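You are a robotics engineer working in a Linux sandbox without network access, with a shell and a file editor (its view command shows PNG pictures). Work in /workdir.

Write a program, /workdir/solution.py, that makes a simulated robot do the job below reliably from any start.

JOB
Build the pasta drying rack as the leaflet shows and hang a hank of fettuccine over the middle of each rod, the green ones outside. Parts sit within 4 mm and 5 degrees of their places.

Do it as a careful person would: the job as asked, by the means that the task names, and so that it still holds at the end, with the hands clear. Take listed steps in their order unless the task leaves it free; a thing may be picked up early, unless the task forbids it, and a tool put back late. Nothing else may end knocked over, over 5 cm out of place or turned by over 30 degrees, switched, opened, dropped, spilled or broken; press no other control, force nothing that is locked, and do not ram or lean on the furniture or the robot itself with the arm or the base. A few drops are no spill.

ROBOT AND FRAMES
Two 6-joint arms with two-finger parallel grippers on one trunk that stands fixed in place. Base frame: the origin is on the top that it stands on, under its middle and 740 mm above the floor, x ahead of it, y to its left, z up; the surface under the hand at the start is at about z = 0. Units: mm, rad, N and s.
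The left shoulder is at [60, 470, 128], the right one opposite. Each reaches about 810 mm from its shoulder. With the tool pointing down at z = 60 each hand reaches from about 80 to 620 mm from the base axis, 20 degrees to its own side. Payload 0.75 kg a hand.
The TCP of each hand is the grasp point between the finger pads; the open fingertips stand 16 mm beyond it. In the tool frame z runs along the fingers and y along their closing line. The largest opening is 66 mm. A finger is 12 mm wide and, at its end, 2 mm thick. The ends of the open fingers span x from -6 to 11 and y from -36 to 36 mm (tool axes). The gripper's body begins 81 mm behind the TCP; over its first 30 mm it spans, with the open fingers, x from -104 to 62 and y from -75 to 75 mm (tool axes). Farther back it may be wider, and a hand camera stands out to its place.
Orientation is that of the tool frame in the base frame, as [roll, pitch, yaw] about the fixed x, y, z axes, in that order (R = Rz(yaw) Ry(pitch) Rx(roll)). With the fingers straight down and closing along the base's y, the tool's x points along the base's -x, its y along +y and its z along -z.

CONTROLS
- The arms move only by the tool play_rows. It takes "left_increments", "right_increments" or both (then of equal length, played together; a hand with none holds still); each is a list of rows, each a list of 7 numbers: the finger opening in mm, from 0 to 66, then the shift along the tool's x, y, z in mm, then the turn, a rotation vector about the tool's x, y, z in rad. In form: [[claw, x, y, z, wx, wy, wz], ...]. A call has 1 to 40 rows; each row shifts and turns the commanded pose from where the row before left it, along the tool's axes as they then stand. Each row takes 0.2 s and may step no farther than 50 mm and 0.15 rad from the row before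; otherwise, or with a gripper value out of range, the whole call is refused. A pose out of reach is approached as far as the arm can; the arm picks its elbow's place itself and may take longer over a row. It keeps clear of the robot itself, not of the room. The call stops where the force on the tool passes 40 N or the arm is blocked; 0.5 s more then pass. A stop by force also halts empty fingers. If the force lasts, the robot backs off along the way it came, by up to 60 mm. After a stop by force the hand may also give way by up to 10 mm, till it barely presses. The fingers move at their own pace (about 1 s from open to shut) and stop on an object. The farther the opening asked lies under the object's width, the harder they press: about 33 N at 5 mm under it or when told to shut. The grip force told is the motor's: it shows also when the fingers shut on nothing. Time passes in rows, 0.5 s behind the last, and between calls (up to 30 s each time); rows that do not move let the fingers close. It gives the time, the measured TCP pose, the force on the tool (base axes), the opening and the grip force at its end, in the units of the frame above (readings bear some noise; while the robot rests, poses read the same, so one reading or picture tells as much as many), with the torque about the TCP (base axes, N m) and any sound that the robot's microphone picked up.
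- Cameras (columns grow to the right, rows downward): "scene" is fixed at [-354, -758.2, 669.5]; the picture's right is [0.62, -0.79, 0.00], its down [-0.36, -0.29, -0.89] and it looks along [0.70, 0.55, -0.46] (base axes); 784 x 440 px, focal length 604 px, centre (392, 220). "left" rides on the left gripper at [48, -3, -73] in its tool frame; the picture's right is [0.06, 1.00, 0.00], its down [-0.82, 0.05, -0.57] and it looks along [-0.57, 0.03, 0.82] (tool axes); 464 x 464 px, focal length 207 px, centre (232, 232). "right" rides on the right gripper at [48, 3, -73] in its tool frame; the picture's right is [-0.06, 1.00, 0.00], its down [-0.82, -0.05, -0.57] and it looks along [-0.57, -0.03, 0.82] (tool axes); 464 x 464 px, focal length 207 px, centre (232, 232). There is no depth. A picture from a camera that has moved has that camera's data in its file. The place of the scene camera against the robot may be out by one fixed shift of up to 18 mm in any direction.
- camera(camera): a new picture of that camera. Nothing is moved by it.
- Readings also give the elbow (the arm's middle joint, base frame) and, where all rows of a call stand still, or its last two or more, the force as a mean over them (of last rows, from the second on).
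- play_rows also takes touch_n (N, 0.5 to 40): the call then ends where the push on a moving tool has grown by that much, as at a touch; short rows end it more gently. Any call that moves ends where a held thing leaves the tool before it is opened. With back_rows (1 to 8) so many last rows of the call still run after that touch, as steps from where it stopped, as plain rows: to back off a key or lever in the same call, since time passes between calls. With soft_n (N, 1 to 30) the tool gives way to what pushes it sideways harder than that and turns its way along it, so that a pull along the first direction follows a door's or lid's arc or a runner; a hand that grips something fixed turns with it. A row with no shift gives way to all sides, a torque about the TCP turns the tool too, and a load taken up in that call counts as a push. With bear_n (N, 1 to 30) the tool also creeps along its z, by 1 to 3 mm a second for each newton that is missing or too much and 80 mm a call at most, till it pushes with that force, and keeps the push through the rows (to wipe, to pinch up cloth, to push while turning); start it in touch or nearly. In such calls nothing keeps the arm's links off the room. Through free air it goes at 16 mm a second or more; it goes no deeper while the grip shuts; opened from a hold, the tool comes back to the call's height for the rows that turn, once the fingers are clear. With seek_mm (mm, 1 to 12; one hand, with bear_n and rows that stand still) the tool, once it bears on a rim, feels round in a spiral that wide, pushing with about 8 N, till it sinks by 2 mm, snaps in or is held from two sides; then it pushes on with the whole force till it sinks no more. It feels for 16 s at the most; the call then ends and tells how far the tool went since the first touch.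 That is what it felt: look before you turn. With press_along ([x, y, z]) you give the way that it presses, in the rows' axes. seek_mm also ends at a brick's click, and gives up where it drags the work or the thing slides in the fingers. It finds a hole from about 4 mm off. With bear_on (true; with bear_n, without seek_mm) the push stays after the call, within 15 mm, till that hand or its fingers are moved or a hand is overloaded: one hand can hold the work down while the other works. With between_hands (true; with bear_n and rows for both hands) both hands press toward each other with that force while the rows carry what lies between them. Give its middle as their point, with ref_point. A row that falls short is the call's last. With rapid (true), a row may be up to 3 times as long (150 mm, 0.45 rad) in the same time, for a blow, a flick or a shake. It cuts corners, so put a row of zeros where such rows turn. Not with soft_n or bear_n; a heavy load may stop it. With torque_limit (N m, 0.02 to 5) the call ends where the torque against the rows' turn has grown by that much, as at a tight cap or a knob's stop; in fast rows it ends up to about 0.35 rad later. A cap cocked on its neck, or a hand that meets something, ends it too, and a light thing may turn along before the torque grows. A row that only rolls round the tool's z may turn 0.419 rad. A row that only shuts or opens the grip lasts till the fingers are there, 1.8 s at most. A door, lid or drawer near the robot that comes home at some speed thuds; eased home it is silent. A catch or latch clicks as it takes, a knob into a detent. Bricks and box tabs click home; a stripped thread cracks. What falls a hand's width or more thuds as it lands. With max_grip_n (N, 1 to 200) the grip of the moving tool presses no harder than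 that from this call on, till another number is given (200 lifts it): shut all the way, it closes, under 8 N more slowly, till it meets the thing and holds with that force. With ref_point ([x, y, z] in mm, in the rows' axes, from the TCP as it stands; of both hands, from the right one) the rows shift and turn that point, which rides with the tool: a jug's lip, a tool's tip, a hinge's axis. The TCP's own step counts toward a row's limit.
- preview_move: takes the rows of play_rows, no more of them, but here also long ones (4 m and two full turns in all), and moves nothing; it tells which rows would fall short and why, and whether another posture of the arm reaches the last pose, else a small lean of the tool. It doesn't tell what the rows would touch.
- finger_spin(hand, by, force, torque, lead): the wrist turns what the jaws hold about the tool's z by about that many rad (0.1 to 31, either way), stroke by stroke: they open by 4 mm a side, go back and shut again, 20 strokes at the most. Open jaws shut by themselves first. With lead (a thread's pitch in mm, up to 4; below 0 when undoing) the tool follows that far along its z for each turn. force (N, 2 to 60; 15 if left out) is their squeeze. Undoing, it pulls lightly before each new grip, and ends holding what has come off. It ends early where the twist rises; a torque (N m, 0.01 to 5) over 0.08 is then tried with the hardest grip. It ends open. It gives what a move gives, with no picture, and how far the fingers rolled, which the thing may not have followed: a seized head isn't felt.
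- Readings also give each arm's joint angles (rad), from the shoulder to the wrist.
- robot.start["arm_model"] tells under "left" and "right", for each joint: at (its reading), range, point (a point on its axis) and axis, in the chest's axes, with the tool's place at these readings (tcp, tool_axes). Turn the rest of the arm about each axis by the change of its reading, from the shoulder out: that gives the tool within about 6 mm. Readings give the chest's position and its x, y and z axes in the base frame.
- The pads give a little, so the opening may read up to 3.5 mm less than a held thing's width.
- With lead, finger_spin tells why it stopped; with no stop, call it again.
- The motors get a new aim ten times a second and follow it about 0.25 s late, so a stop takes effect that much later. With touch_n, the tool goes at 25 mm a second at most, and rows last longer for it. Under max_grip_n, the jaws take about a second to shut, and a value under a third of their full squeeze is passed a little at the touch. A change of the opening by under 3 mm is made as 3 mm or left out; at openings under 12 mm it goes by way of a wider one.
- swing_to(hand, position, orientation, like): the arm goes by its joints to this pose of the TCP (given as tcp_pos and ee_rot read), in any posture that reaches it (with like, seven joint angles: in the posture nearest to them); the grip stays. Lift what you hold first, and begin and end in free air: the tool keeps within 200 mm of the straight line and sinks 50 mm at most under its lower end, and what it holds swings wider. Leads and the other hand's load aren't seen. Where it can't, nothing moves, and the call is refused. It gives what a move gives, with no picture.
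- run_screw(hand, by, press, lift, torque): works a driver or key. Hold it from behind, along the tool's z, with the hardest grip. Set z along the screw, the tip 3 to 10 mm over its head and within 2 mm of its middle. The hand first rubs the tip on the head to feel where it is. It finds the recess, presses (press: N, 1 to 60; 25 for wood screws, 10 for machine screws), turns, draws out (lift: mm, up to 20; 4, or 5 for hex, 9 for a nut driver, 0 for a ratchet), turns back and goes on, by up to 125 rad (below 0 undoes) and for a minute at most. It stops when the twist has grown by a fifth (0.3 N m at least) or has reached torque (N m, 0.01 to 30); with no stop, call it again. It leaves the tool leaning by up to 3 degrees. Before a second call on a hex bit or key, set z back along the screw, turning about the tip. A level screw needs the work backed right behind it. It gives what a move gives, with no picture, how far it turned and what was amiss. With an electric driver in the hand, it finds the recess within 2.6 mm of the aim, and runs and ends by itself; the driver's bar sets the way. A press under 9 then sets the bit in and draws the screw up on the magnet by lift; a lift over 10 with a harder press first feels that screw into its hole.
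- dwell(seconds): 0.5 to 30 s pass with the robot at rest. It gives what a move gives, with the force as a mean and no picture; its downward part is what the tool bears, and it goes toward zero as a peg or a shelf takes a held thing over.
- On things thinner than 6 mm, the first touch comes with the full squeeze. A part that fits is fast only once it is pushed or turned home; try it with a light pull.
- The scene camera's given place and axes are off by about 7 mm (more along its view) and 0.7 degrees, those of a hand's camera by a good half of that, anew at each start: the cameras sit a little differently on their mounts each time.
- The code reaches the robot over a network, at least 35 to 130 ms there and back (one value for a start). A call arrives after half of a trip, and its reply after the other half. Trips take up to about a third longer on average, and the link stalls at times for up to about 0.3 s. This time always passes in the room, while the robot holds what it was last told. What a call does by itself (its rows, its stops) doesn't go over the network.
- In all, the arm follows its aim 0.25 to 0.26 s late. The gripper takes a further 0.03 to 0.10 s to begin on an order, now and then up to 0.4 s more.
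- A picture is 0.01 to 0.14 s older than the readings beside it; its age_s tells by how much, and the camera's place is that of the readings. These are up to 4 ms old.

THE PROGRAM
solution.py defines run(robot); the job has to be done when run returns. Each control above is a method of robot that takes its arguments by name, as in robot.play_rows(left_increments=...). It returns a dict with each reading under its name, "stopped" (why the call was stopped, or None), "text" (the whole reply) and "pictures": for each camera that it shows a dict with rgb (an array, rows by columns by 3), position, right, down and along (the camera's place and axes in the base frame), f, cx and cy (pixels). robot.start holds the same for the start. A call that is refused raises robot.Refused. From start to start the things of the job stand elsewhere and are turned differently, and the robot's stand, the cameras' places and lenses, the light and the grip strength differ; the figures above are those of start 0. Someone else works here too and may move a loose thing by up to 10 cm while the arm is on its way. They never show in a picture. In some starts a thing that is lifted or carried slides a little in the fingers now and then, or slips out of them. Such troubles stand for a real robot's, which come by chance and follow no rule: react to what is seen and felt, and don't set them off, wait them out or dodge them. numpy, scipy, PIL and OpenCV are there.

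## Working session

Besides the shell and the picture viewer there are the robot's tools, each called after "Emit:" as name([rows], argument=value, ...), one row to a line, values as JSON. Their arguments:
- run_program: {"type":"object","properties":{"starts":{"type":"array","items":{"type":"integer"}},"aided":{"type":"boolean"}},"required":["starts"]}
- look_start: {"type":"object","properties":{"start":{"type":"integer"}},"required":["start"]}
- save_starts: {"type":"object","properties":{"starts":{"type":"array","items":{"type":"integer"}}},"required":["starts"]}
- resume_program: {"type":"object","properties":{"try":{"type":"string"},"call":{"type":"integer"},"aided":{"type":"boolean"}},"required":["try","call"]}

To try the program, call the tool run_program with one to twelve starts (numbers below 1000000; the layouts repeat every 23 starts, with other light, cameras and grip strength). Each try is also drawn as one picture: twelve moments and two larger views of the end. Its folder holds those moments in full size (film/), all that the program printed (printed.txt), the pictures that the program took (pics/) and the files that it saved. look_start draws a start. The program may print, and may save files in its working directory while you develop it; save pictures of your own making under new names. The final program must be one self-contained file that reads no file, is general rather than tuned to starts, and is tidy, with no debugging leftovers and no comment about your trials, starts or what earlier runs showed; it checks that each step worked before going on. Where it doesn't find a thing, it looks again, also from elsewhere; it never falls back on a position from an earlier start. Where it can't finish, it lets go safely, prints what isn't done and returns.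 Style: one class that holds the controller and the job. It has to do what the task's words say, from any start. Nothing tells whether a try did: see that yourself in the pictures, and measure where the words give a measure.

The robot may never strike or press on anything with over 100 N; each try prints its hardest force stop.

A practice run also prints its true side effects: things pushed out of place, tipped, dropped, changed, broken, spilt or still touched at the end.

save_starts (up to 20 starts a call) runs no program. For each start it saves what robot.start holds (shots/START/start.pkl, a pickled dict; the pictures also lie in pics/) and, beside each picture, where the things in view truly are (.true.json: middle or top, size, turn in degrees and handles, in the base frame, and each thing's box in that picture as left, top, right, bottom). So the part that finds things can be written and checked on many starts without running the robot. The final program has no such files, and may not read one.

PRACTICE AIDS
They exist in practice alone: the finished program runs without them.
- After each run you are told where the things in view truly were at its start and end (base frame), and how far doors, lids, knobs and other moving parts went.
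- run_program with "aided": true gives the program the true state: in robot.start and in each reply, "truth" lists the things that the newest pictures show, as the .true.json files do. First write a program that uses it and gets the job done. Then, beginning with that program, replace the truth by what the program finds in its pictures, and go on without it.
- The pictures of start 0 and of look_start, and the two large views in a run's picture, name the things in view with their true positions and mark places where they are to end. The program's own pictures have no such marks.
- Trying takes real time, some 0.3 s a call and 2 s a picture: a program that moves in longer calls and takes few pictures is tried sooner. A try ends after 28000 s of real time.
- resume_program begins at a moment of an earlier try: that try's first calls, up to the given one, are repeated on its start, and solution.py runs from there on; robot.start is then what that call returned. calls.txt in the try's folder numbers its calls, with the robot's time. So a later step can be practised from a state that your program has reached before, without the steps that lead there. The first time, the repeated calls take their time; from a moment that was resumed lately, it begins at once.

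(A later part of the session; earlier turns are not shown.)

```bash
cd /workdir && cat src/g_job.py
```

```text
    # ------------------------------------------------------------ picking up

    @staticmethod
    def confirm(part, least):
        """Makes sure that the last picture showed a part where it was expected."""
        if part.quality is not None and part.quality < least - 0.08 * part.failures:
            part.lost = True
            part.failures += 1
            raise Trouble(f"the {part.kind} is not where it was")

    def pick(self, stance):
        hand, part, grip, lift = stance.hand, stance.part, stance.grip, stance.part.lift
        part.bad_grips.append((hand, grip))
        self.make_way(hand, stance.postures)
        hand.claw, hand.grip = grip.opening, grip
        self.go(hand, stance.postures[1])
        self.look(hand)
        self.confirm(part, 0.5)
        self.glide(hand, self.where(part) @ grip.tool @ shift(-22 * Z))
        self.look(hand)
        self.confirm(part, 0.5)
        self.settle(hand, self.where(part) @ grip.tool, 1.5)
        self.set_fingers(hand, 0.0, max_grip_n=FITS[part.kind].grip)
        if not self.grips(hand):
            part.lost = True
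            raise Trouble(f"the fingers have missed the {part.kind}")
        T = self.where(part)
        self.reset(part, T, spread(T, 1.2, 0.8, 2, 2), hand)
        self.glide(hand, shift(lift * Z) @ self.tool(hand), 12)
        part.bad_grips.pop()
        self.look(hand)

    def fetch(self, seat):
        """Picks up a part for a seat, in a grip that suits the seat or else a stop on the way."""
        parts, solids = self.candidates(seat.kind)
        picks = self.picks(parts)
        places = self.places(self.choices(seat.kind), seat, solids)
        plan = self.cheapest(picks, places) or self.detour(picks, seat, solids)
        if plan is None:
            picks = self.picks(parts, makeshifts=True)
            plan = self.detour(picks, seat, solids) or self.any_stop(picks, seat.kind, solids)
        if plan is None:
            for part in parts:
                part.lost = True
            raise Trouble(f"no grip takes a {seat.kind} to its place")
        self.pick(plan.pick)

    # ------------------------------------------------------------ putting in place

    def aim(self, place, height):
        """The pose of a part on its way into its seat."""
        return over(place.seat.kind, self.seat_pose(place.seat), height, place.swing)

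    def carry(self, hand, T, pace=14.0, free=True, points=None):
        """Glides with the load to pose T; gives how far its tips, or other points that matter more,
        are then from there, in the axes of T."""
        points = FITS[hand.load.kind].tips if points is None else points
        hand.focus = points.mean(0)
        self.glide(hand, T @ inverse(hand.load.pose), pace, free)
        return apply(inverse(T) @ self.where(hand.load), points) - points

    def look_both(self, hand, watched):
        self.look(hand)
        if watched:
            self.look(self.other(hand))

    def bring(self, place):
        """Carries the part over its seat."""
        self.make_way(place.hand, place.postures)
        self.go(place.hand, place.postures[2])
        self.look(place.hand)
        for support in place.seat.supports:
            self.confirm(support.part, 0.6)

    def watch(self, place):
        """Turns the other hand's camera on a seat, for a hank across its rod; tells whether it has a view."""
        hand, other, fit, T = place.hand, self.other(place.hand), FITS[place.seat.kind], self.seat_pose(place.seat)
        if place.seat.kind.endswith("hank"):
            beside = T[:3, 0] * (1 if T[:3, 0] @ self.tool(hand)[:3, 2] > 0 else -1)
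            targets = apply(T, np.array([60 * Z])) + 50 * beside
        else:
            mouth = apply(T, fit.tips) + fit.depth * Z
            targets, beside = np.vstack([mouth + 4 * Z, mouth + 30 * Z]), self.camera(hand)[:3, 3] - mouth[0]
        q = self.viewpoint(other, targets, self.swept_balls(hand, place.postures, place.grip.opening), beside)
        other.claw = 66.0
        if q is None or not self.travel(other, q):
            return False
        self.look(other)
        return True

    def hover(self, place, T, watched):
        self.carry(place.hand, T)
        self.look_both(place.hand, watched)
        for support in place.seat.supports:
            self.confirm(support.part, 0.5)

    def enter_straight(self, place, watched, attempt):
        """Lines the part up just over its seat and lowers it; tells whether it has entered."""
        hand, fit = place.hand, FITS[place.seat.kind]
        aside = shift(self.random.normal(size=3) * [1, 1, 0] * fit.play * (attempt > 2))
        self.hover(place, self.aim(place, fit.depth + 12), watched)
        for height in (6, 4, 3, 2.5, 2):
            miss = self.carry(hand, aside @ self.aim(place, fit.depth + height))
            if norm(miss[:, :2], axis=1).max() < fit.play and height < 5:
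                break
        return self.carry(hand, aside @ self.aim(place, fit.depth - 7), 6, free=False)[:, 2].max() < 3.3

    def enter_tilted(self, place, watched, attempt):
        """A post fits too tightly to be aimed in. So it is tilted, set down with its low corner inside
        the hole, slid into the hole's corner and stood upright. Tells whether it has entered."""
        hand, fit = place.hand, FITS["post"]

        def tilted(way, angle, aside, height):
            foot = self.aim(place, fit.depth + height) @ shift(fit.tips[0] + aside * way)
            return foot @ motion(np.r_[0 * Z, np.cross(Z, way) * angle * DEG]) @ shift(-fit.tips[0])

        def effort(way):
            q = solve(hand.shoulder, tilted(way, 7, 0, 10) @ inverse(hand.load.pose))
            return np.inf if q is None else strain(q) + 0.3 * attempt * self.random.random()

        way = min((rot_z(turn * DEG)[:, 0] for turn in (45, 135, 225, 315)), key=effort)
        self.hover(place, tilted(way, 7, -3.5, 12), watched)
        for height in (7, 6, 5):
            if norm(self.carry(hand, tilted(way, 7, -3.5, height))[0, :2]) < 1.2:
                break
        for step in ((7, -3.5, -3), (7, 5, -4), (3, 4, -7)):
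            self.carry(hand, tilted(way, *step), 6, free=False)
        return self.carry(hand, tilted(way, 0, 1.5, -9), 6, free=False)[0, 2] < 4.5

    def off_middle(self, place):
        """How far along its rod, or along the rack, a held part is from its aim."""
        pivot = apply(self.where(place.hand.load), FITS[place.seat.kind].pivot)
        return abs(apply(inverse(self.seat_pose(place.seat)), pivot)[0])

    def centre(self, place, heights, tolerance):
        """Corrects a loose-fitting part's place along the rack, once at each height at the most."""
        for height in heights:
            self.carry(place.hand, self.aim(place, height), points=FITS[place.seat.kind].pivot[None])
            if self.off_middle(place) < tolerance:
                break

    def ease_home(self, place, start, watched, short=3.0):
        """Lowers a part that has entered its seat, centring a loose-fitting one by sight;
        tells whether it has come within `short` of its end."""
        hand, fit = place.hand, FITS[place.seat.kind]
        end, loose = place.grip.drop + fit.end, fit.play > 1
        for height in np.linspace(start, end + 4, int(start / 30) + 2)[1:]:
            self.carry(hand, self.aim(place, height), free=False)
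        if loose:
            self.look_both(hand, watched)
            self.centre(place, end + np.array([3.5, 3, 2.5, 2]), 0.6)
        self.carry(hand, self.aim(place, end), 8, free=False)
        self.jostle()
        self.look_both(hand, watched)
        above = apply(self.where(hand.load), fit.tips) - apply(self.aim(place, max(end, 0)), fit.tips)
        if above[:, 2].max() >= short:
            return False
        if loose and self.off_middle(place) > 1.2:
            self.centre(place, [end + 0.5] * 4, 0.8)
        return True

    def lower(self, place):
        """Lowers the part into its seat; where it lands beside the opening, it is lifted and lined up again.
        The other camera helps, with a rod only at the second try; tells whether it has.
        A rod that sticks in its notches a second time is left to sink by itself."""
        fit, watched, rod = FITS[place.seat.kind], False, place.seat.kind == "rod"
        enter = self.enter_tilted if place.seat.kind == "post" else self.enter_straight
        for attempt in range(6):
            if attempt == rod:
                watched = self.watch(place)
            short = 7 if rod and attempt else 3
            if enter(place, watched, attempt) and self.ease_home(place, fit.depth - 7, watched, short):
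                return watched
            self.jostle()
        raise Trouble(f"the {place.seat.kind} does not go into its place")

    def release(self, hand, T, ground):
        """Opens the hand, takes the part to rest at pose T, and backs off."""
        part = hand.load
        self.set_fingers(hand, hand.grip.opening)
        self.reset(part, T, spread(T, 2, 2, 1.5, 2), ground=ground)
        self.glide(hand, self.tool(hand) @ shift(-BACK_OFF * Z))

    def leave_seated(self, hand, seat, watched):
        part = hand.load
        self.release(hand, self.seat_pose(seat), self.base)
        self.lodge(part, seat, seat is self.target)
        self.jostle()
        self.look_both(hand, watched)
        self.confirm(part, 0.5)

    def insert(self, place):
        part = place.hand.load
        part.pose = part.pose @ inverse(place.twin)
        self.transform(part.slot, adjoint(place.twin), 0)
        self.bring(place)
        self.leave_seated(place.hand, place.seat, self.lower(place))

    def adjust(self, seat):
        """Grips a seated part that is off its place and slides it there, if a hand can reach it."""
        seat.part.lift = 4
        stance = min(self.picks([seat.part]), key=lambda stance: stance.cost + self.crowding(stance), default=None)
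        if stance and np.isfinite(stance.crowding):
            self.target = seat
            self.pick(stance)
            stance.seat, stance.swing = seat, np.zeros(2)
            watched = self.watch(stance)
            self.ease_home(stance, 6, watched)
            self.leave_seated(stance.hand, seat, watched)

    def set_down(self, place):
        hand = place.hand
        self.make_way(hand, place.postures)
        self.go(hand, place.postures[2])
        self.look(hand)
        for height in (12, 4, -2):
            self.carry(hand, shift(height * Z) @ place.pose, 10, free=height > 0)
        self.release(hand, place.pose, self.ground_at(place.pose))
        self.look(hand)

    def as_held(self, hand):
        """The stance in which a hand really holds its load."""
        grip = Record(**{**vars(hand.grip), "tool": inverse(hand.load.pose), "least": -1.5})
        return Record(hand=hand, grip=grip, pose=self.where(hand.load), cost=0, crowding=0)

    def deliver(self, hand, seat):
        """Takes a hand's load to its seat, or to a stop if the grip does not suit the seat."""
        held, solids = self.as_held(hand), self.solids(but=[hand.load])
        places = self.places([(hand, held.grip)], seat, solids)
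        plan = self.cheapest([held], places) or self.detour([held], seat, solids)
        if plan is None:
            self.put_aside(hand)
        elif plan.place.seat:
            self.insert(plan.place)
        else:
            self.set_down(plan.place)

    def put_aside(self, hand):
        """Sets a hand's load down on any free spot."""
        plan = self.any_stop([self.as_held(hand)], hand.load.kind, self.solids(but=[hand.load]))
        if plan is None:
            raise Trouble(f"there is no place to set the {hand.load.kind} down")
        self.set_down(plan.place)

    def let_down(self, hand):
        """Lowers a load that has no free spot onto whatever lies under it, and lets go."""
        gap, T = self.clearance_now(hand), self.tool(hand)
        while (q := solve(hand.shoulder, shift(-3 * Z) @ T)) is not None and gap(q) > 0:
            T = shift(-3 * Z) @ T
        self.glide(hand, T, 10, free=False)
        self.release(hand, self.where(hand.load), None)

    # ------------------------------------------------------------ checking and going on

    def error_of(self, seat):
        """How far a part is from its place, as seen from the base and from the parts under it.
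        A degree counts as 0.65 mm."""
        goal, home, T = self.seat_pose(seat), self.base.pose @ seat.home, self.where(seat.part)
        error = apply(inverse(goal), T[:3, 3])
        if FITS[seat.kind].play > 1:
            error[0] = abs(error[0]) + abs(apply(inverse(goal), home[:3, 3])[0])
        return max(norm(error), 0.65 * turn_between(seat.kind, goal, T) / DEG)

    def bears_part(self, seat):
        return any(other.part and support is seat for other in self.seats() for support in other.supports)

    def sits_well(self, seat):
        return self.error_of(seat) < (3.1 if self.bears_part(seat) else 2.6)

    def inspect(self, hand, seats):
        """Looks at seated parts from two sides, and has the first that sits badly put right."""
        views, middle = [], np.mean([self.seat_pose(seat)[:3, 3] for seat in seats], axis=0)
        for _ in range(2):
            self.overlook(hand, middle, 170, views, self.base.pose[:3, 0])
        for seat in seats:
            if self.sits_well(seat) or seat.redone == 3:
                seat.part.checked = True
                continue
            seat.redone += 1
            across = apply(inverse(self.seat_pose(seat)), self.where(seat.part)[:3, 3])[1:]
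            slid = seat.kind == "rod" and norm(across) < 2 and seat.redone < 3
            if seat.kind.endswith("hank") or self.bears_part(seat) or slid:
                self.adjust(seat)
            else:
                seat.part.seat = seat.part = None
            return

    def due_for_inspection(self):
        """The parts of the finished steps that are not yet checked, and with them all that may have slid since."""
        finished = sum(takewhile(lambda step: all(seat.part for seat in step), self.steps), [])
        if all(seat.part.checked for seat in finished):
            return []
        return [seat for seat in finished if not seat.part.checked or FITS[seat.kind].play > 1]

    def open_seats(self):
        """The seats that are left in the first step that isn't done."""
        return next(filter(None, ([seat for seat in step if seat.part is None] for step in self.steps)), [])

    def advance(self):
        """Does the next thing that the job needs; tells whether it is complete."""
        loaded = next((hand for hand in self.hands if hand.load), None)
        for part in self.parts:
            part.lost = part.lost or (part.doubts > 2 and not part.holder and part.kind != "leaflet")
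        lost = [part for part in self.parts
                if part.lost and part.searches < 4 and (not loaded or part is self.base or part.seat)]
        seats, due = self.open_seats(), self.due_for_inspection()
        if lost:
            self.find(max(lost, key=lambda part: part.shape.girth))
        elif loaded and (loaded.load.doubts >= 5 or not any(seat is self.target for seat in seats)):
            self.put_aside(loaded)
        elif loaded:
            self.deliver(loaded, self.target)
            if self.target.part and not self.sits_well(self.target):
                self.inspect(loaded, [self.target])
        elif due:
            self.inspect(min(self.hands, key=lambda hand: norm(hand.shoulder - self.base.pose[:3, 3])), due)
        elif seats:
            if not any(seat is self.target for seat in seats):
                self.target = self.choose_seat(seats)
            self.fetch(self.target)
        return not (lost or loaded or due or seats)

    def recover(self):
        """After trouble: finds out what the hands still hold, and takes them out of the work."""
        self.floor = 0.0
        for hand in self.hands:
            part = hand.load
            if part:
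                self.read(self.robot.dwell(seconds=1.0))
                if not self.grips(hand):
                    self.reset(part, self.where(part), self.leeway(part))
                    part.lost = True
            if not hand.load and not hand.claw:
                self.set_fingers(hand, hand.grip.opening)
            self.withdraw(hand, self.tool(hand)[2, 3] + 40)
        self.jostle()

    def attempt(self, action, *arguments):
        """Runs a step and gives its result, or prints why it failed and gives None."""
        try:
            return action(*arguments) or False
        except (Trouble, self.robot.Refused, np.linalg.LinAlgError) as trouble:
            print(f"Trouble: {trouble}")
            return None

    def work(self):
        """Works through the steps for as long as there is headway."""
        most, idle = 0, 0
        while idle < 30:
            complete = self.attempt(self.advance)
            if complete:
                return
            if complete is None:
                self.attempt(self.recover)
            filled = sum(seat.part is not None for seat in self.seats())
            most, idle = max(most, filled), 0 if filled > most else idle + 1

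    def free_hand(self, hand):
        """Has a hand set its load down safely, if it still holds one."""
        for action in (self.put_aside, self.put_aside, self.put_aside, self.let_down):
            if hand.load and self.attempt(action, hand) is None:
                self.attempt(self.recover)

    def report(self):
        """Prints what is not done, if anything."""
        left = [] if self.steps else ["the parts were not found, and nothing has been built"]
        for seat in self.seats():
            if seat.part is None:
                left.append(f"a {seat.kind} is not placed")
            elif seat.part.lost:
                left.append(f"a {seat.kind} is no longer seen in its place")
            elif self.error_of(seat) >= 4:
                left.append(f"a {seat.kind} is not quite in its place")
        print("Not done: " + "; ".join(left) + "." if left else "The rack is built and the pasta hangs on it.")

    def run(self):
        if any(self.attempt(self.survey, missing) is not None for missing in (2, 2, 3, 3)):
            self.work()
        for hand in self.hands:
            self.free_hand(hand)
        for hand in self.hands:
            self.attempt(self.park, hand)
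        self.report()
```

```bash
cd /workdir && cat src/d_core.py
```

```text
# ---------------------------------------------------------------- the job

class Trouble(Exception):
    """A step did not go as it should."""


class RackBuilder:
    """Holds the estimate of the scene, drives the arms and does the job."""

    OFFSET_SD = np.array([1.3, 0.8, 0.8, 2.7, 2.2, 3.5]) * DEG
    FLEX = np.array([0, 0, 0, 8, 8, 0]) / 1000
    FLEX_SD = np.array([0, 1.5, 3, 8, 8, 0]) / 1000
    SLACK_SD = np.array([0.002, 0.002, 0.002, 0.004, 0.003, 0.004])
    MOUNT_SD = np.array([3.5, 4, 5, 0.005, 0.005, 0.005])
    SAG = np.array([0, 2.2, 2.6, 9.7, 1.7, 0]) / 1000
    FRICTION = np.array([2.2, 3.8, 2.8, 2.2, 3.6, 2.6]) / 1000
    LOAD_FRICTION = np.array([0, 1.2, 1.2, 0, 0, 0]) / 1000
    REVERSAL = np.array([0.7, 2, 2.5, 3, 3, 3]) / 1000

    def __init__(self, robot):
        self.robot = robot
        self.random = np.random.default_rng(0)
        self.hands = [self.make_hand(name, robot.start) for name in ("left", "right")]
        self.read(robot.start)
        for hand in self.hands:
            hand.aim = hand.measured_at = hand.reading
            hand.command = hand.reading - 0.75 * self.SAG * gravity_torques(hand.shoulder, hand.reading)
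        self.clear_estimate()

    def make_hand(self, name, start):
        joints = start["arm_model"][name]
        sign = np.sign(joints["axis"][0][2])
        return Record(name=name, shoulder=np.add(start["chest position"], joints["point"][1]),
                      signs=np.array([sign, 1, 1, sign, 1, sign]), claw=66.0, load=None, grip=None, focus=0 * Z,
                      given_mount=inverse(self.reported_pose(name, start)) @ camera_pose(start["pictures"][name]),
                      way=np.zeros(6), rest=np.zeros(6))

    def other(self, hand):
        return self.hands[hand is self.hands[0]]

    # ------------------------------------------------------------ the estimate

    def clear_estimate(self):
        """Knows nothing of the scene. Till it is surveyed, the hands stay high and away from the back."""
        self.covariance = np.zeros((0, 0))
        for hand in self.hands:
            hand.errors, hand.mount = np.outer((0, 1, 0), self.FLEX), hand.given_mount
            hand.slot = self.add_states(np.diag(np.r_[self.OFFSET_SD, self.FLEX_SD, self.SLACK_SD, self.MOUNT_SD] ** 2))
        self.eyes = [Record(pose=np.eye(4), slot=self.add_states(np.zeros((6, 6)))) for _ in range(4)]
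        self.parts, self.steps, self.base, self.target = [], [], None, None
        self.floor, self.fences = 200.0, WALLS + [fence((520, 900), (-900, 900), 330)]

    def add_states(self, covariance):
        n = len(self.covariance)
        self.covariance = np.pad(self.covariance, (0, len(covariance)))
        self.covariance[n:, n:] = covariance
        return np.arange(n, len(self.covariance))

    def add_part(self, kind, T, covariance, ground=None):
        part = Record(kind=kind, shape=MODELS[kind], holder=None, seat=None, quality=None, lost=False, finder=None,
                      searches=0, failures=0, bad_grips=[], slot=self.add_states(np.zeros((6, 6))))
        self.parts.append(part)
        self.reset(part, T, covariance, ground=ground)
        return part

    def reset(self, part, T, covariance, holder=None, ground=None):
        """Starts a part's estimate anew at pose T, fixed to a hand, to another part or to the room."""
        if part.holder:
            part.holder.load = None
        if part.seat:
            part.seat.part = None
        if holder:
            holder.load = part
        part.holder, part.ground, part.seat, part.doubts, part.lift, part.checked = holder, ground, None, 0, LIFT, False
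        part.pose = inverse(self.frame(part)) @ T
        self.transform(part.slot, np.zeros((6, 6)), covariance)

    @staticmethod
    def lodge(part, seat, to_stay):
        """Notes that a part sits in a seat, to stay there or to be lifted out again."""
        part.lift = FITS[part.kind].rise
        if to_stay:
            part.seat, seat.part = seat, part

    def transform(self, slot, J, noise):
        """Maps the errors of six states by J and adds noise to them."""
        self.covariance[slot] = J @ self.covariance[slot]
        self.covariance[:, slot] = self.covariance[:, slot] @ J.T
        self.covariance[np.ix_(slot, slot)] += noise

    def loosen(self, part, covariance):
        self.transform(part.slot, np.eye(6), covariance)

    def jostle(self):
        """Allows for the rack having been nudged, and for its parts having shifted within their play."""
        self.loosen(self.base, spread(self.base.pose, 0.6, 0, 0, 0.15))
        for part in self.parts:
            if part.seat:
                fit, home = FITS[part.kind], part.seat.home
                pivot = adjoint(shift(fit.pivot))
                part.pose = part.pose @ motion(np.clip(0.15 * twist_between(part.pose, home), -0.6, 0.6))
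                self.transform(part.slot, 0.85 * np.eye(6), 0.28 * pivot @ fit.slack @ pivot.T)

    @staticmethod
    def reported_pose(name, reply):
        return pose(Rotation.from_euler("xyz", reply[name + "_ee_rot"]).as_matrix(), reply[name + "_tcp_pos"])

    def read(self, reply):
        """Takes from a reply the fingers' openings, and the joint angles that give the tools' poses."""
        for hand in self.hands:
            hand.width = reply[hand.name + "_gripper_width"]
            q = np.delete(reply[hand.name + "_joint angles"], 2) * hand.signs
            for _ in range(2):
                miss = twist_between(forward(hand.shoulder, q), self.reported_pose(hand.name, reply))
                q = q + np.linalg.solve(tool_twists(hand.shoulder, q), miss)
            hand.reading = q

    @staticmethod
    def slack_kept(hand, q):
        """The share of each joint's slack, as last measured, that still holds in posture q."""
        return np.exp(-np.abs(q - hand.measured_at) / 0.3 - norm(q - hand.measured_at) / 0.8)

    def age_slack(self, hand):
        keep = 0.97 * self.slack_kept(hand, hand.reading)
        hand.errors[2] *= keep
        self.transform(hand.slot[12:18], np.diag(keep), np.diag((1 - keep ** 2) * self.SLACK_SD ** 2))
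        hand.measured_at = hand.reading

    def joint_error(self, hand, q):
        return (hand.errors[0] + hand.errors[1] * gravity_torques(hand.shoulder, q)
                + hand.errors[2] * self.slack_kept(hand, q))

    def joints(self, hand):
        return hand.reading + self.joint_error(hand, hand.reading)

    def tool(self, hand):
        return forward(hand.shoulder, self.joints(hand))

    def camera(self, hand):
        return self.tool(hand) @ hand.mount

    def frame(self, part):
        return self.tool(part.holder) if part.holder else self.where(part.ground) if part.ground else np.eye(4)

    def where(self, part):
        return self.frame(part) @ part.pose

    def tool_jacobian(self, hand):
        twists = joint_twists(hand.shoulder, self.joints(hand))
        J = np.zeros((6, len(self.covariance)))
        J[:, hand.slot[:18]] = np.hstack([twists, twists * gravity_torques(hand.shoulder, hand.reading), twists])
        return J

    def camera_jacobian(self, hand):
        J = self.tool_jacobian(hand)
        J[:, hand.slot[18:]] = adjoint(self.camera(hand))
        return J

    def part_jacobian(self, part):
        J = (self.tool_jacobian(part.holder) if part.holder else self.part_jacobian(part.ground) if part.ground
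             else np.zeros((6, len(self.covariance))))
        J[:, part.slot] = adjoint(self.where(part))
        return J

    def sight_jacobian(self, hand, part):
        """How the states move a part, in its own axes, against a hand's camera."""
        return adjoint(inverse(self.where(part))) @ (self.part_jacobian(part) - self.camera_jacobian(hand))

    def update(self, A, fit, floor):
        """Kalman update by an edge fit; A maps the states to the fitted twist."""
        damping = np.linalg.inv(np.eye(6) + fit.information @ floor)
        information, evidence = damping @ fit.information, damping @ fit.evidence
        PA = self.covariance @ A.T
        gain = PA @ np.linalg.inv(np.eye(6) + information @ A @ PA)
        step = gain @ evidence
        self.covariance -= gain @ information @ PA.T
        self.covariance = (self.covariance + self.covariance.T) / 2
        for hand in self.hands:
            hand.errors += step[hand.slot[:18]].reshape(3, 6)
            hand.mount = hand.mount @ motion(step[hand.slot[18:]])
        for thing in self.parts + self.eyes:
            thing.pose = thing.pose @ motion(step[thing.slot])

    def add_eye(self, hand):
        """Keeps a camera's present pose among the states, so that later pictures correct it too."""
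        eye = Record(pose=self.camera(hand), slot=self.eyes.pop(0).slot)
        J = adjoint(inverse(eye.pose)) @ self.camera_jacobian(hand)
        self.covariance[eye.slot] = J @ self.covariance
        self.covariance[:, eye.slot] = self.covariance @ J.T
        self.eyes.append(eye)
        return eye

    # ------------------------------------------------------------ looking

    def mask_robot(self, view, hand):
        """Marks in the view's depth image what the hand's own fingers and the other arm hide."""
        balls = moved(inverse(view.eye.pose), self.arm_balls(self.other(hand)))
        cells = np.stack(np.meshgrid(*[np.arange(1.5, n, 4) for n in view.size]), -1)
        rays = unit(np.dstack([(cells - view.centre) / view.f, np.ones(cells.shape[:2])])).astype(np.float32)
        along = rays @ balls[:, :3].T.astype(np.float32)
        inside = np.square(balls[:, 3] + 1) + np.square(along) - np.square(balls[:, :3]).sum(1)
        reach = np.where((inside > 0) & (along > 0), along - np.sqrt(np.abs(inside)), np.inf).min(-1)
        depth = cv2.erode((reach * rays[..., 2]).astype(np.float32), np.ones((2, 2)))
        view.depth = cv2.resize(depth, tuple(view.size.tolist()), interpolation=cv2.INTER_NEAREST)
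        for hull in FINGER_HULLS:
            for side in (1, -1):
                points = apply(inverse(hand.mount), (hull + Y * hand.width / 2) * [1, side, 1])
                outline = cv2.convexHull(np.rint(project(view, points)).astype(np.int32))
                cv2.fillConvexPoly(view.depth, outline, 0)
                cv2.polylines(view.depth, [outline], True, 0, 5)
        rail = project(view, apply(inverse(hand.mount), np.array([17.0, 0, -75])))
        view.depth[max(int(rail[1]) - 12, 380):] = 0

    def fit_fingers(self, view, hand):
        """Finds where the camera sits on the hand from the outline of the empty fingers."""
        ends = FINGER_EDGES + Y * hand.width / 2
        edges = [(edge, [Z, -Z], False) for edge in np.vstack([ends, ends * [1, -1, 1]])]
        shape = model([box((0, 1), (0, 1), (0, 1))], edges)
        M = inverse(hand.mount)
        A = np.zeros((6, len(self.covariance)))
        A[:, hand.slot[18:]] = -adjoint(hand.mount)
        fit = fit_edges(view, shape, M, A @ self.covariance @ A.T)
        if fit and fit.quality > 0.5:
            self.update(A, fit, np.diag([0.3, 0.1, 0.3, 0.003, 0.003, 0.003]) ** 2)

    def occluders(self, part, camera):
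        back = inverse(camera)
        T = self.where(part)
        solids = []
        for thing in self.parts:
            if thing is not part and not thing.lost:
                U = self.where(thing)
                sight, at = T[:3, 3] - camera[:3, 3], U[:3, 3] - camera[:3, 3]
                aside = at - sight * np.clip(at @ sight / (sight @ sight), 0, 1)
                if norm(aside) < thing.shape.radius + part.shape.radius:
                    solids.append((thing.shape.boxes, back @ U))
        return solids

    def leeway(self, part, far=False):
        """How a part may have moved unseen: slid down or turned in the fingers, slid along its rod,
        or been nudged where it lies."""
        if part.holder:
            J = adjoint(inverse(part.pose) @ shift(8 * Z))
            down = np.r_[self.tool(part.holder)[2, :3] * [1, 0, 1], 0 * Z]
            slide = np.diag(np.square([2.5, 0.5, 2.5, 1.5 * DEG, (15 if far else 5) * DEG, DEG]))
            return J @ (slide + np.outer(down, down) * (13 if far else 4) ** 2) @ J.T
        if part.seat and part.kind.endswith("hank"):
            return np.diag(np.square([9, 2, 1, 2 * DEG, DEG, DEG]))
        if part.kind not in FITS:
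            return spread(self.where(part), 5, 0, 0, 2)
        return spread(self.where(part), 4, 2, 2.5, 3)

    def measure(self, view, hand, part):
        """Fits one part to a view and, if the fit is good, updates the estimate by it. A part
        that is held or fits poorly is fitted again as if it had moved."""
        camera, A = self.camera(hand), self.sight_jacobian(hand, part)
        M, doubt, others = inverse(camera) @ self.where(part), A @ self.covariance @ A.T, self.occluders(part, camera)
        vague = np.trace(doubt[:3, :3]) > 14 ** 2
        fit = None if vague and part.kind in FITS else fit_edges(view, part.shape, M, doubt, others)
        if fit is None or fit.count < (30 if vague else 12):
            return
        leeways = ([self.leeway(part), self.leeway(part, far=True)] if part.holder
                   else [self.leeway(part)] if fit.quality < 0.75 and fit.count >= 30 else [])
        for leeway in leeways:
            again = fit.quality < 0.9 and fit_edges(view, part.shape, M, doubt + leeway, others)
            to_beat = max(fit.quality + (0.07 if part.holder else 0.14), 0.62)
            if again and again.quality - 0.006 * again.surprise > to_beat:
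                self.loosen(part, leeway)
                fit = again
        view.fits.append((part, fit))
        if fit.edges > 1:
            part.quality = np.average([fit.quality, 0.75], weights=[fit.count, 15])
            part.doubts = 0 if fit.quality > 0.7 else part.doubts + (fit.quality < 0.5 and fit.count >= 25)
        if fit.quality >= 0.55:
            sight = apply(M, fit.points).mean(0) @ M[:3, :3]
            level, turn = MODEL_ERRORS.get(part.kind, (0.1, 0.001))
            floor = np.diag(np.repeat([level, turn], 3) ** 2)
            floor[:3, :3] += np.outer(sight, sight) * (0.05 if part.holder is hand else 0.25 / part.shape.girth) ** 2
            self.update(A, fit, floor)

    def look(self, hand, calibrate=False):
        """Takes a picture with a hand's camera and fits all known parts to it, sure ones first."""
        view = make_view(self.robot.camera(camera=hand.name)["pictures"][hand.name])
        for either in self.hands:
            self.age_slack(either)
        if calibrate:
            self.fit_fingers(view, hand)
        view.eye = self.add_eye(hand)
        self.mask_robot(view, hand)
        for part in self.parts:
            part.quality = None
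            if part.holder:
                self.loosen(part, np.diag(np.repeat([0.1, 0.001], 3) ** 2))
        self.measure_all(view, hand, self.parts)
        if hand.load and (hand.load.quality or 1) < 0.58 and hand.load.doubts < 5:
            self.search_in_hand(view, hand)
        return view

    def search_in_hand(self, view, hand):
        """Looks for a held part that has slid or turned far between the fingers; the step must then be planned anew."""
        part = hand.load
        found = search_between_pads(part.kind, view, self.where(part), self.tool(hand) @ shift(8 * Z), self.random)
        if found.quality > 0.68:
            self.reset(part, found.pose, self.leeway(part), hand)
            self.measure(view, hand, part)
        else:
            part.doubts += 1
        raise Trouble(f"the {part.kind} has shifted in the fingers")

    def measure_all(self, view, hand, parts):
        """Till the base has tied the two arms' frames together, each hand measures only what it has found."""
        for part in sorted(parts, key=lambda part: (part.doubts, part.kind != "base", -part.shape.radius)):
            known = self.steps or (part.ground or part).finder is hand
            if known and not part.lost and norm((self.where(part) - view.eye.pose)[:3, 3]) < 520:
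                self.measure(view, hand, part)

    # ------------------------------------------------------------ clearance

    def arm_balls(self, hand):
        q = self.joints(hand)
        return np.vstack([link_balls(hand.shoulder, q), foot_balls(hand.shoulder),
                          moved(forward(hand.shoulder, q), gripper_balls(hand.width))])

    def solids(self, but=()):
        return self.fences + [(part.shape.boxes, self.where(part)) for part in self.parts
                              if not part.lost and all(part is not other for other in but)]

    def clearance_test(self, hand, opening, solids, carried=None, alone=False):
        """A function that gives the arm's least gap to the room in a posture."""
        own = gripper_balls(opening)
        if carried is not None:
            own = np.vstack([own, carried])
        other = self.other(hand)
        robot = np.vstack([TRUNK_BALLS, foot_balls(other.shoulder) if alone else self.arm_balls(other)])
        foot = foot_balls(hand.shoulder)

        def gap(q):
            tool = moved(forward(hand.shoulder, q), own)
            balls = np.vstack([tool, link_balls(hand.shoulder, q)])
            return min(gap_to_solids(balls, solids), (tool[:, 2] - tool[:, 3]).min() - self.floor,
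                       gap_between(balls, robot) - 12, gap_between(tool, foot))
        return gap

    def clearance_now(self, hand):
        load = hand.load
        return self.clearance_test(hand, max(hand.claw, hand.width), self.solids(but=[load]),
                                   moved(load.pose, part_balls(load.shape)) if load else None)

    def route(self, hand, goal):
        """A collision-free way in joint space from where the arm is to the goal, or None."""
        start, gap = self.joints(hand), self.clearance_now(hand)
        reach = np.array([550, 550, 400, 200, 220, 120])
        ends = [(q, min(gap(q), 22) - 2) for q in (start, goal)]
        known = {}

        def free(a, b):
            key = a.tobytes() + b.tobytes()
            if key not in known:
                path = np.linspace(a, b, int(norm((b - a) * reach) / 18) + 2)
                order = np.argsort(np.arange(len(path)) * 0.618 % 1)
                known[key] = all(gap(q) > min([20] + [g + 0.12 * norm((q - end) * reach) for end, g in ends])
                                 for q in path[order])
            return known[key]

        def raised(q, by):
            T = forward(hand.shoulder, q)
            straight_up, drawn_out = (solve(hand.shoulder, shift(400 * by * way) @ T)
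                                      for way in (Z, T[:3, 2] * [-1, -1, 0]))
            return [q] if not by else [up for up in (straight_up, q - by * np.eye(6)[1], drawn_out) if up is not None]

        lifts = (0, 0.1, 0.2, 0.35, 0.5, 0.7)
        for a, b in sorted(((a, b) for a in lifts for b in lifts), key=sum):
            for first in raised(start, a):
                for last in raised(goal, b):
                    if free(start, first) and free(last, goal) and free(first, last):
                        return [first, last, goal]
        for _ in range(300):
            first, last = (np.clip(q + self.random.normal(size=6) * 0.3 - 0.3 * np.eye(6)[1], JOINT_LOW, JOINT_HIGH)
                           for q in (start, goal))
            if free(start, first) and free(last, goal) and free(first, last):
                return [first, last, goal]
        return None

    # ------------------------------------------------------------ moving

    def play(self, hand, commands, **options):
        """Sends joint commands, one a row, as the tool's steps between them."""
        for i in range(0, len(commands), 40):
            poses = [forward(hand.shoulder, q) for q in [hand.command, *commands[i:i + 40]]]
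            rows = [[float(hand.claw), *twist_between(A, B).tolist()] for A, B in zip(poses, poses[1:])]
            reply = self.robot.play_rows(**{hand.name + "_increments": rows}, **options)
            hand.command = np.array(commands[i:i + 40][-1])
            self.read(reply)
            if reply["stopped"] or "out of reach" in reply["text"]:
                hand.command = hand.aim = hand.reading
                raise Trouble(f"the {hand.name} arm was stopped: {reply['stopped'] or 'out of reach'}")
            if hand.load and not hand.claw and not self.grips(hand):
                raise Trouble(f"the {hand.load.kind} has left the {hand.name} hand")

    @staticmethod
    def grips(hand):
        return -5 < hand.width - hand.grip.width < 4

    def lead(self, hand, q):
        """How far the command must be ahead of the joints, against their sag and friction."""
        torque = gravity_torques(hand.shoulder, q)
        return (self.FRICTION + self.LOAD_FRICTION * np.abs(torque)) * hand.way - self.SAG * torque

    def follow(self, hand, path, pace, free=True):
        """Moves through true joint angles at `pace` mm a row. What the arm falls short by in
        free air is added to the next commands."""
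        corners, way_length = [hand.command], norm(path[-1] - self.joints(hand))
        for q in path:
            wanted = q - self.joint_error(hand, q)
            hand.rest = hand.rest * np.exp(-norm(wanted + hand.rest - hand.aim) / 0.7)
            hand.way = np.clip(hand.way + (wanted + hand.rest - hand.aim) / self.REVERSAL, -1, 1)
            hand.aim = wanted + hand.rest
            corners.append(hand.aim + self.lead(hand, wanted))
        fine = np.vstack([np.linspace(a, b, int(np.abs(b - a).max() / 0.03) + 2) for a, b in zip(corners, corners[1:])])
        poses = [forward(hand.shoulder, q) for q in fine]
        steps = [twist_between(A, B) for A, B in zip(poses, poses[1:])]
        length = np.r_[0, np.cumsum([max(norm(s[:3]), 300 * norm(s[3:]), 200 * np.abs(dq).max(), 1e-9)
                                     for s, dq in zip(steps, np.diff(fine, axis=0))])]
        rows = int(length[-1] / pace) + 1
        strides = np.r_[0.35, 0.7, np.ones(rows - 1), 0.6, 0.3] if rows > 2 else np.ones(rows)
        marks = np.cumsum(strides) / strides.sum() * length[-1]
        self.play(hand, np.array([np.interp(marks, length, column) for column in fine.T]).T)
        if free:
            tip = shift(apply(hand.load.pose, hand.focus) if hand.load else 0 * Z)
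            twists = adjoint(inverse(tip)) @ tool_twists(hand.shoulder, wanted)
            miss = np.clip(twists @ (wanted - hand.reading), *np.outer((-1, 1), np.repeat([6, 0.02], 3)))
            gains = np.repeat([0.45 if way_length > 0.15 else 0.75, 0.2], 3)
            hand.rest = hand.rest + np.linalg.solve(twists, gains * miss)

    def travel(self, hand, goal):
        """Moves to a posture by a clear way; tells whether there is one."""
        path = self.route(hand, goal)
        if path:
            self.follow(hand, path, 30 if hand.load else 40)
        return bool(path)

    def glide(self, hand, T, pace=14.0, free=True):
        """Moves the tool in a straight line to pose T."""
        start = self.tool(hand)
        twist = twist_between(start, T)
        count = int(norm(twist[:3]) / 15) + 1
        path = [solve(hand.shoulder, start @ motion(twist * (i + 1) / count), 0.04) for i in range(count)]
        if path[-1] is None:
            raise Trouble(f"the {hand.name} arm cannot reach its aim")
        self.follow(hand, [q for q in path if q is not None], pace, free)

    def settle(self, hand, T, tolerance, tries=3):
        """Glides to T and corrects until the tool is within the tolerance. If it stays short
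        of T, the fingertips have met something, and it eases off."""
        rest = hand.rest
        for _ in range(tries):
            self.glide(hand, T)
            miss = twist_between(T, self.tool(hand))
            if norm(miss[:3]) < tolerance and norm(miss[3:]) < DEG:
                return
        if miss[2] < -tolerance:
            hand.rest = rest
            self.glide(hand, T @ shift((miss[2] - 1.5) * Z), free=False)

    def set_fingers(self, hand, opening, **options):
        hand.claw = opening
        self.play(hand, [hand.command], **options)

    def withdraw(self, hand, height):
        """Takes a hand out of the work as far as the way is clear: an empty one backwards,
        and then straight up to that height."""
        gap, T, path = self.clearance_now(hand), self.tool(hand), []
        least = min(gap(self.joints(hand)), 4) - 2
        for step, count in ((-10 * T[:3, 2], 0 if hand.load or least >= 2 else 4), (10 * Z, 30)):
            for _ in range(count):
                q = solve(hand.shoulder, shift(step) @ T)
                if q is None or gap(q) < least or T[2, 3] > height:
                    break
                T = shift(step) @ T
                path.append(q)
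        if path:
            self.follow(hand, path, 16)

    # ------------------------------------------------------------ the two arms

    @staticmethod
    def swept_balls(hand, postures, opening=66.0):
        grippers = [moved(forward(hand.shoulder, q), gripper_balls(opening)) for q in postures]
        return np.vstack(grippers + [link_balls(hand.shoulder, q) for q in postures])

    def park(self, hand):
        q = np.array([-0.25 * np.sign(hand.shoulder[1]), -0.55, 1.75, 0, 1.5, 0])
        if norm(self.joints(hand) - q) > 0.15 and not self.travel(hand, q):
            raise Trouble(f"the {hand.name} arm cannot get out of the way")

    def make_way(self, hand, postures):
        """Parks the other arm if it stands near any of this arm's coming postures."""
        if gap_between(self.swept_balls(hand, postures), self.arm_balls(self.other(hand))) < 25:
            self.park(self.other(hand))

    def go(self, hand, q):
        """Travels to a posture, with the other arm parked first if it bars the way."""
        self.make_way(hand, [q])
        if not self.travel(hand, q):
            self.park(self.other(hand))
            if not self.travel(hand, q):
                raise Trouble(f"there is no clear way for the {hand.name} arm")
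```

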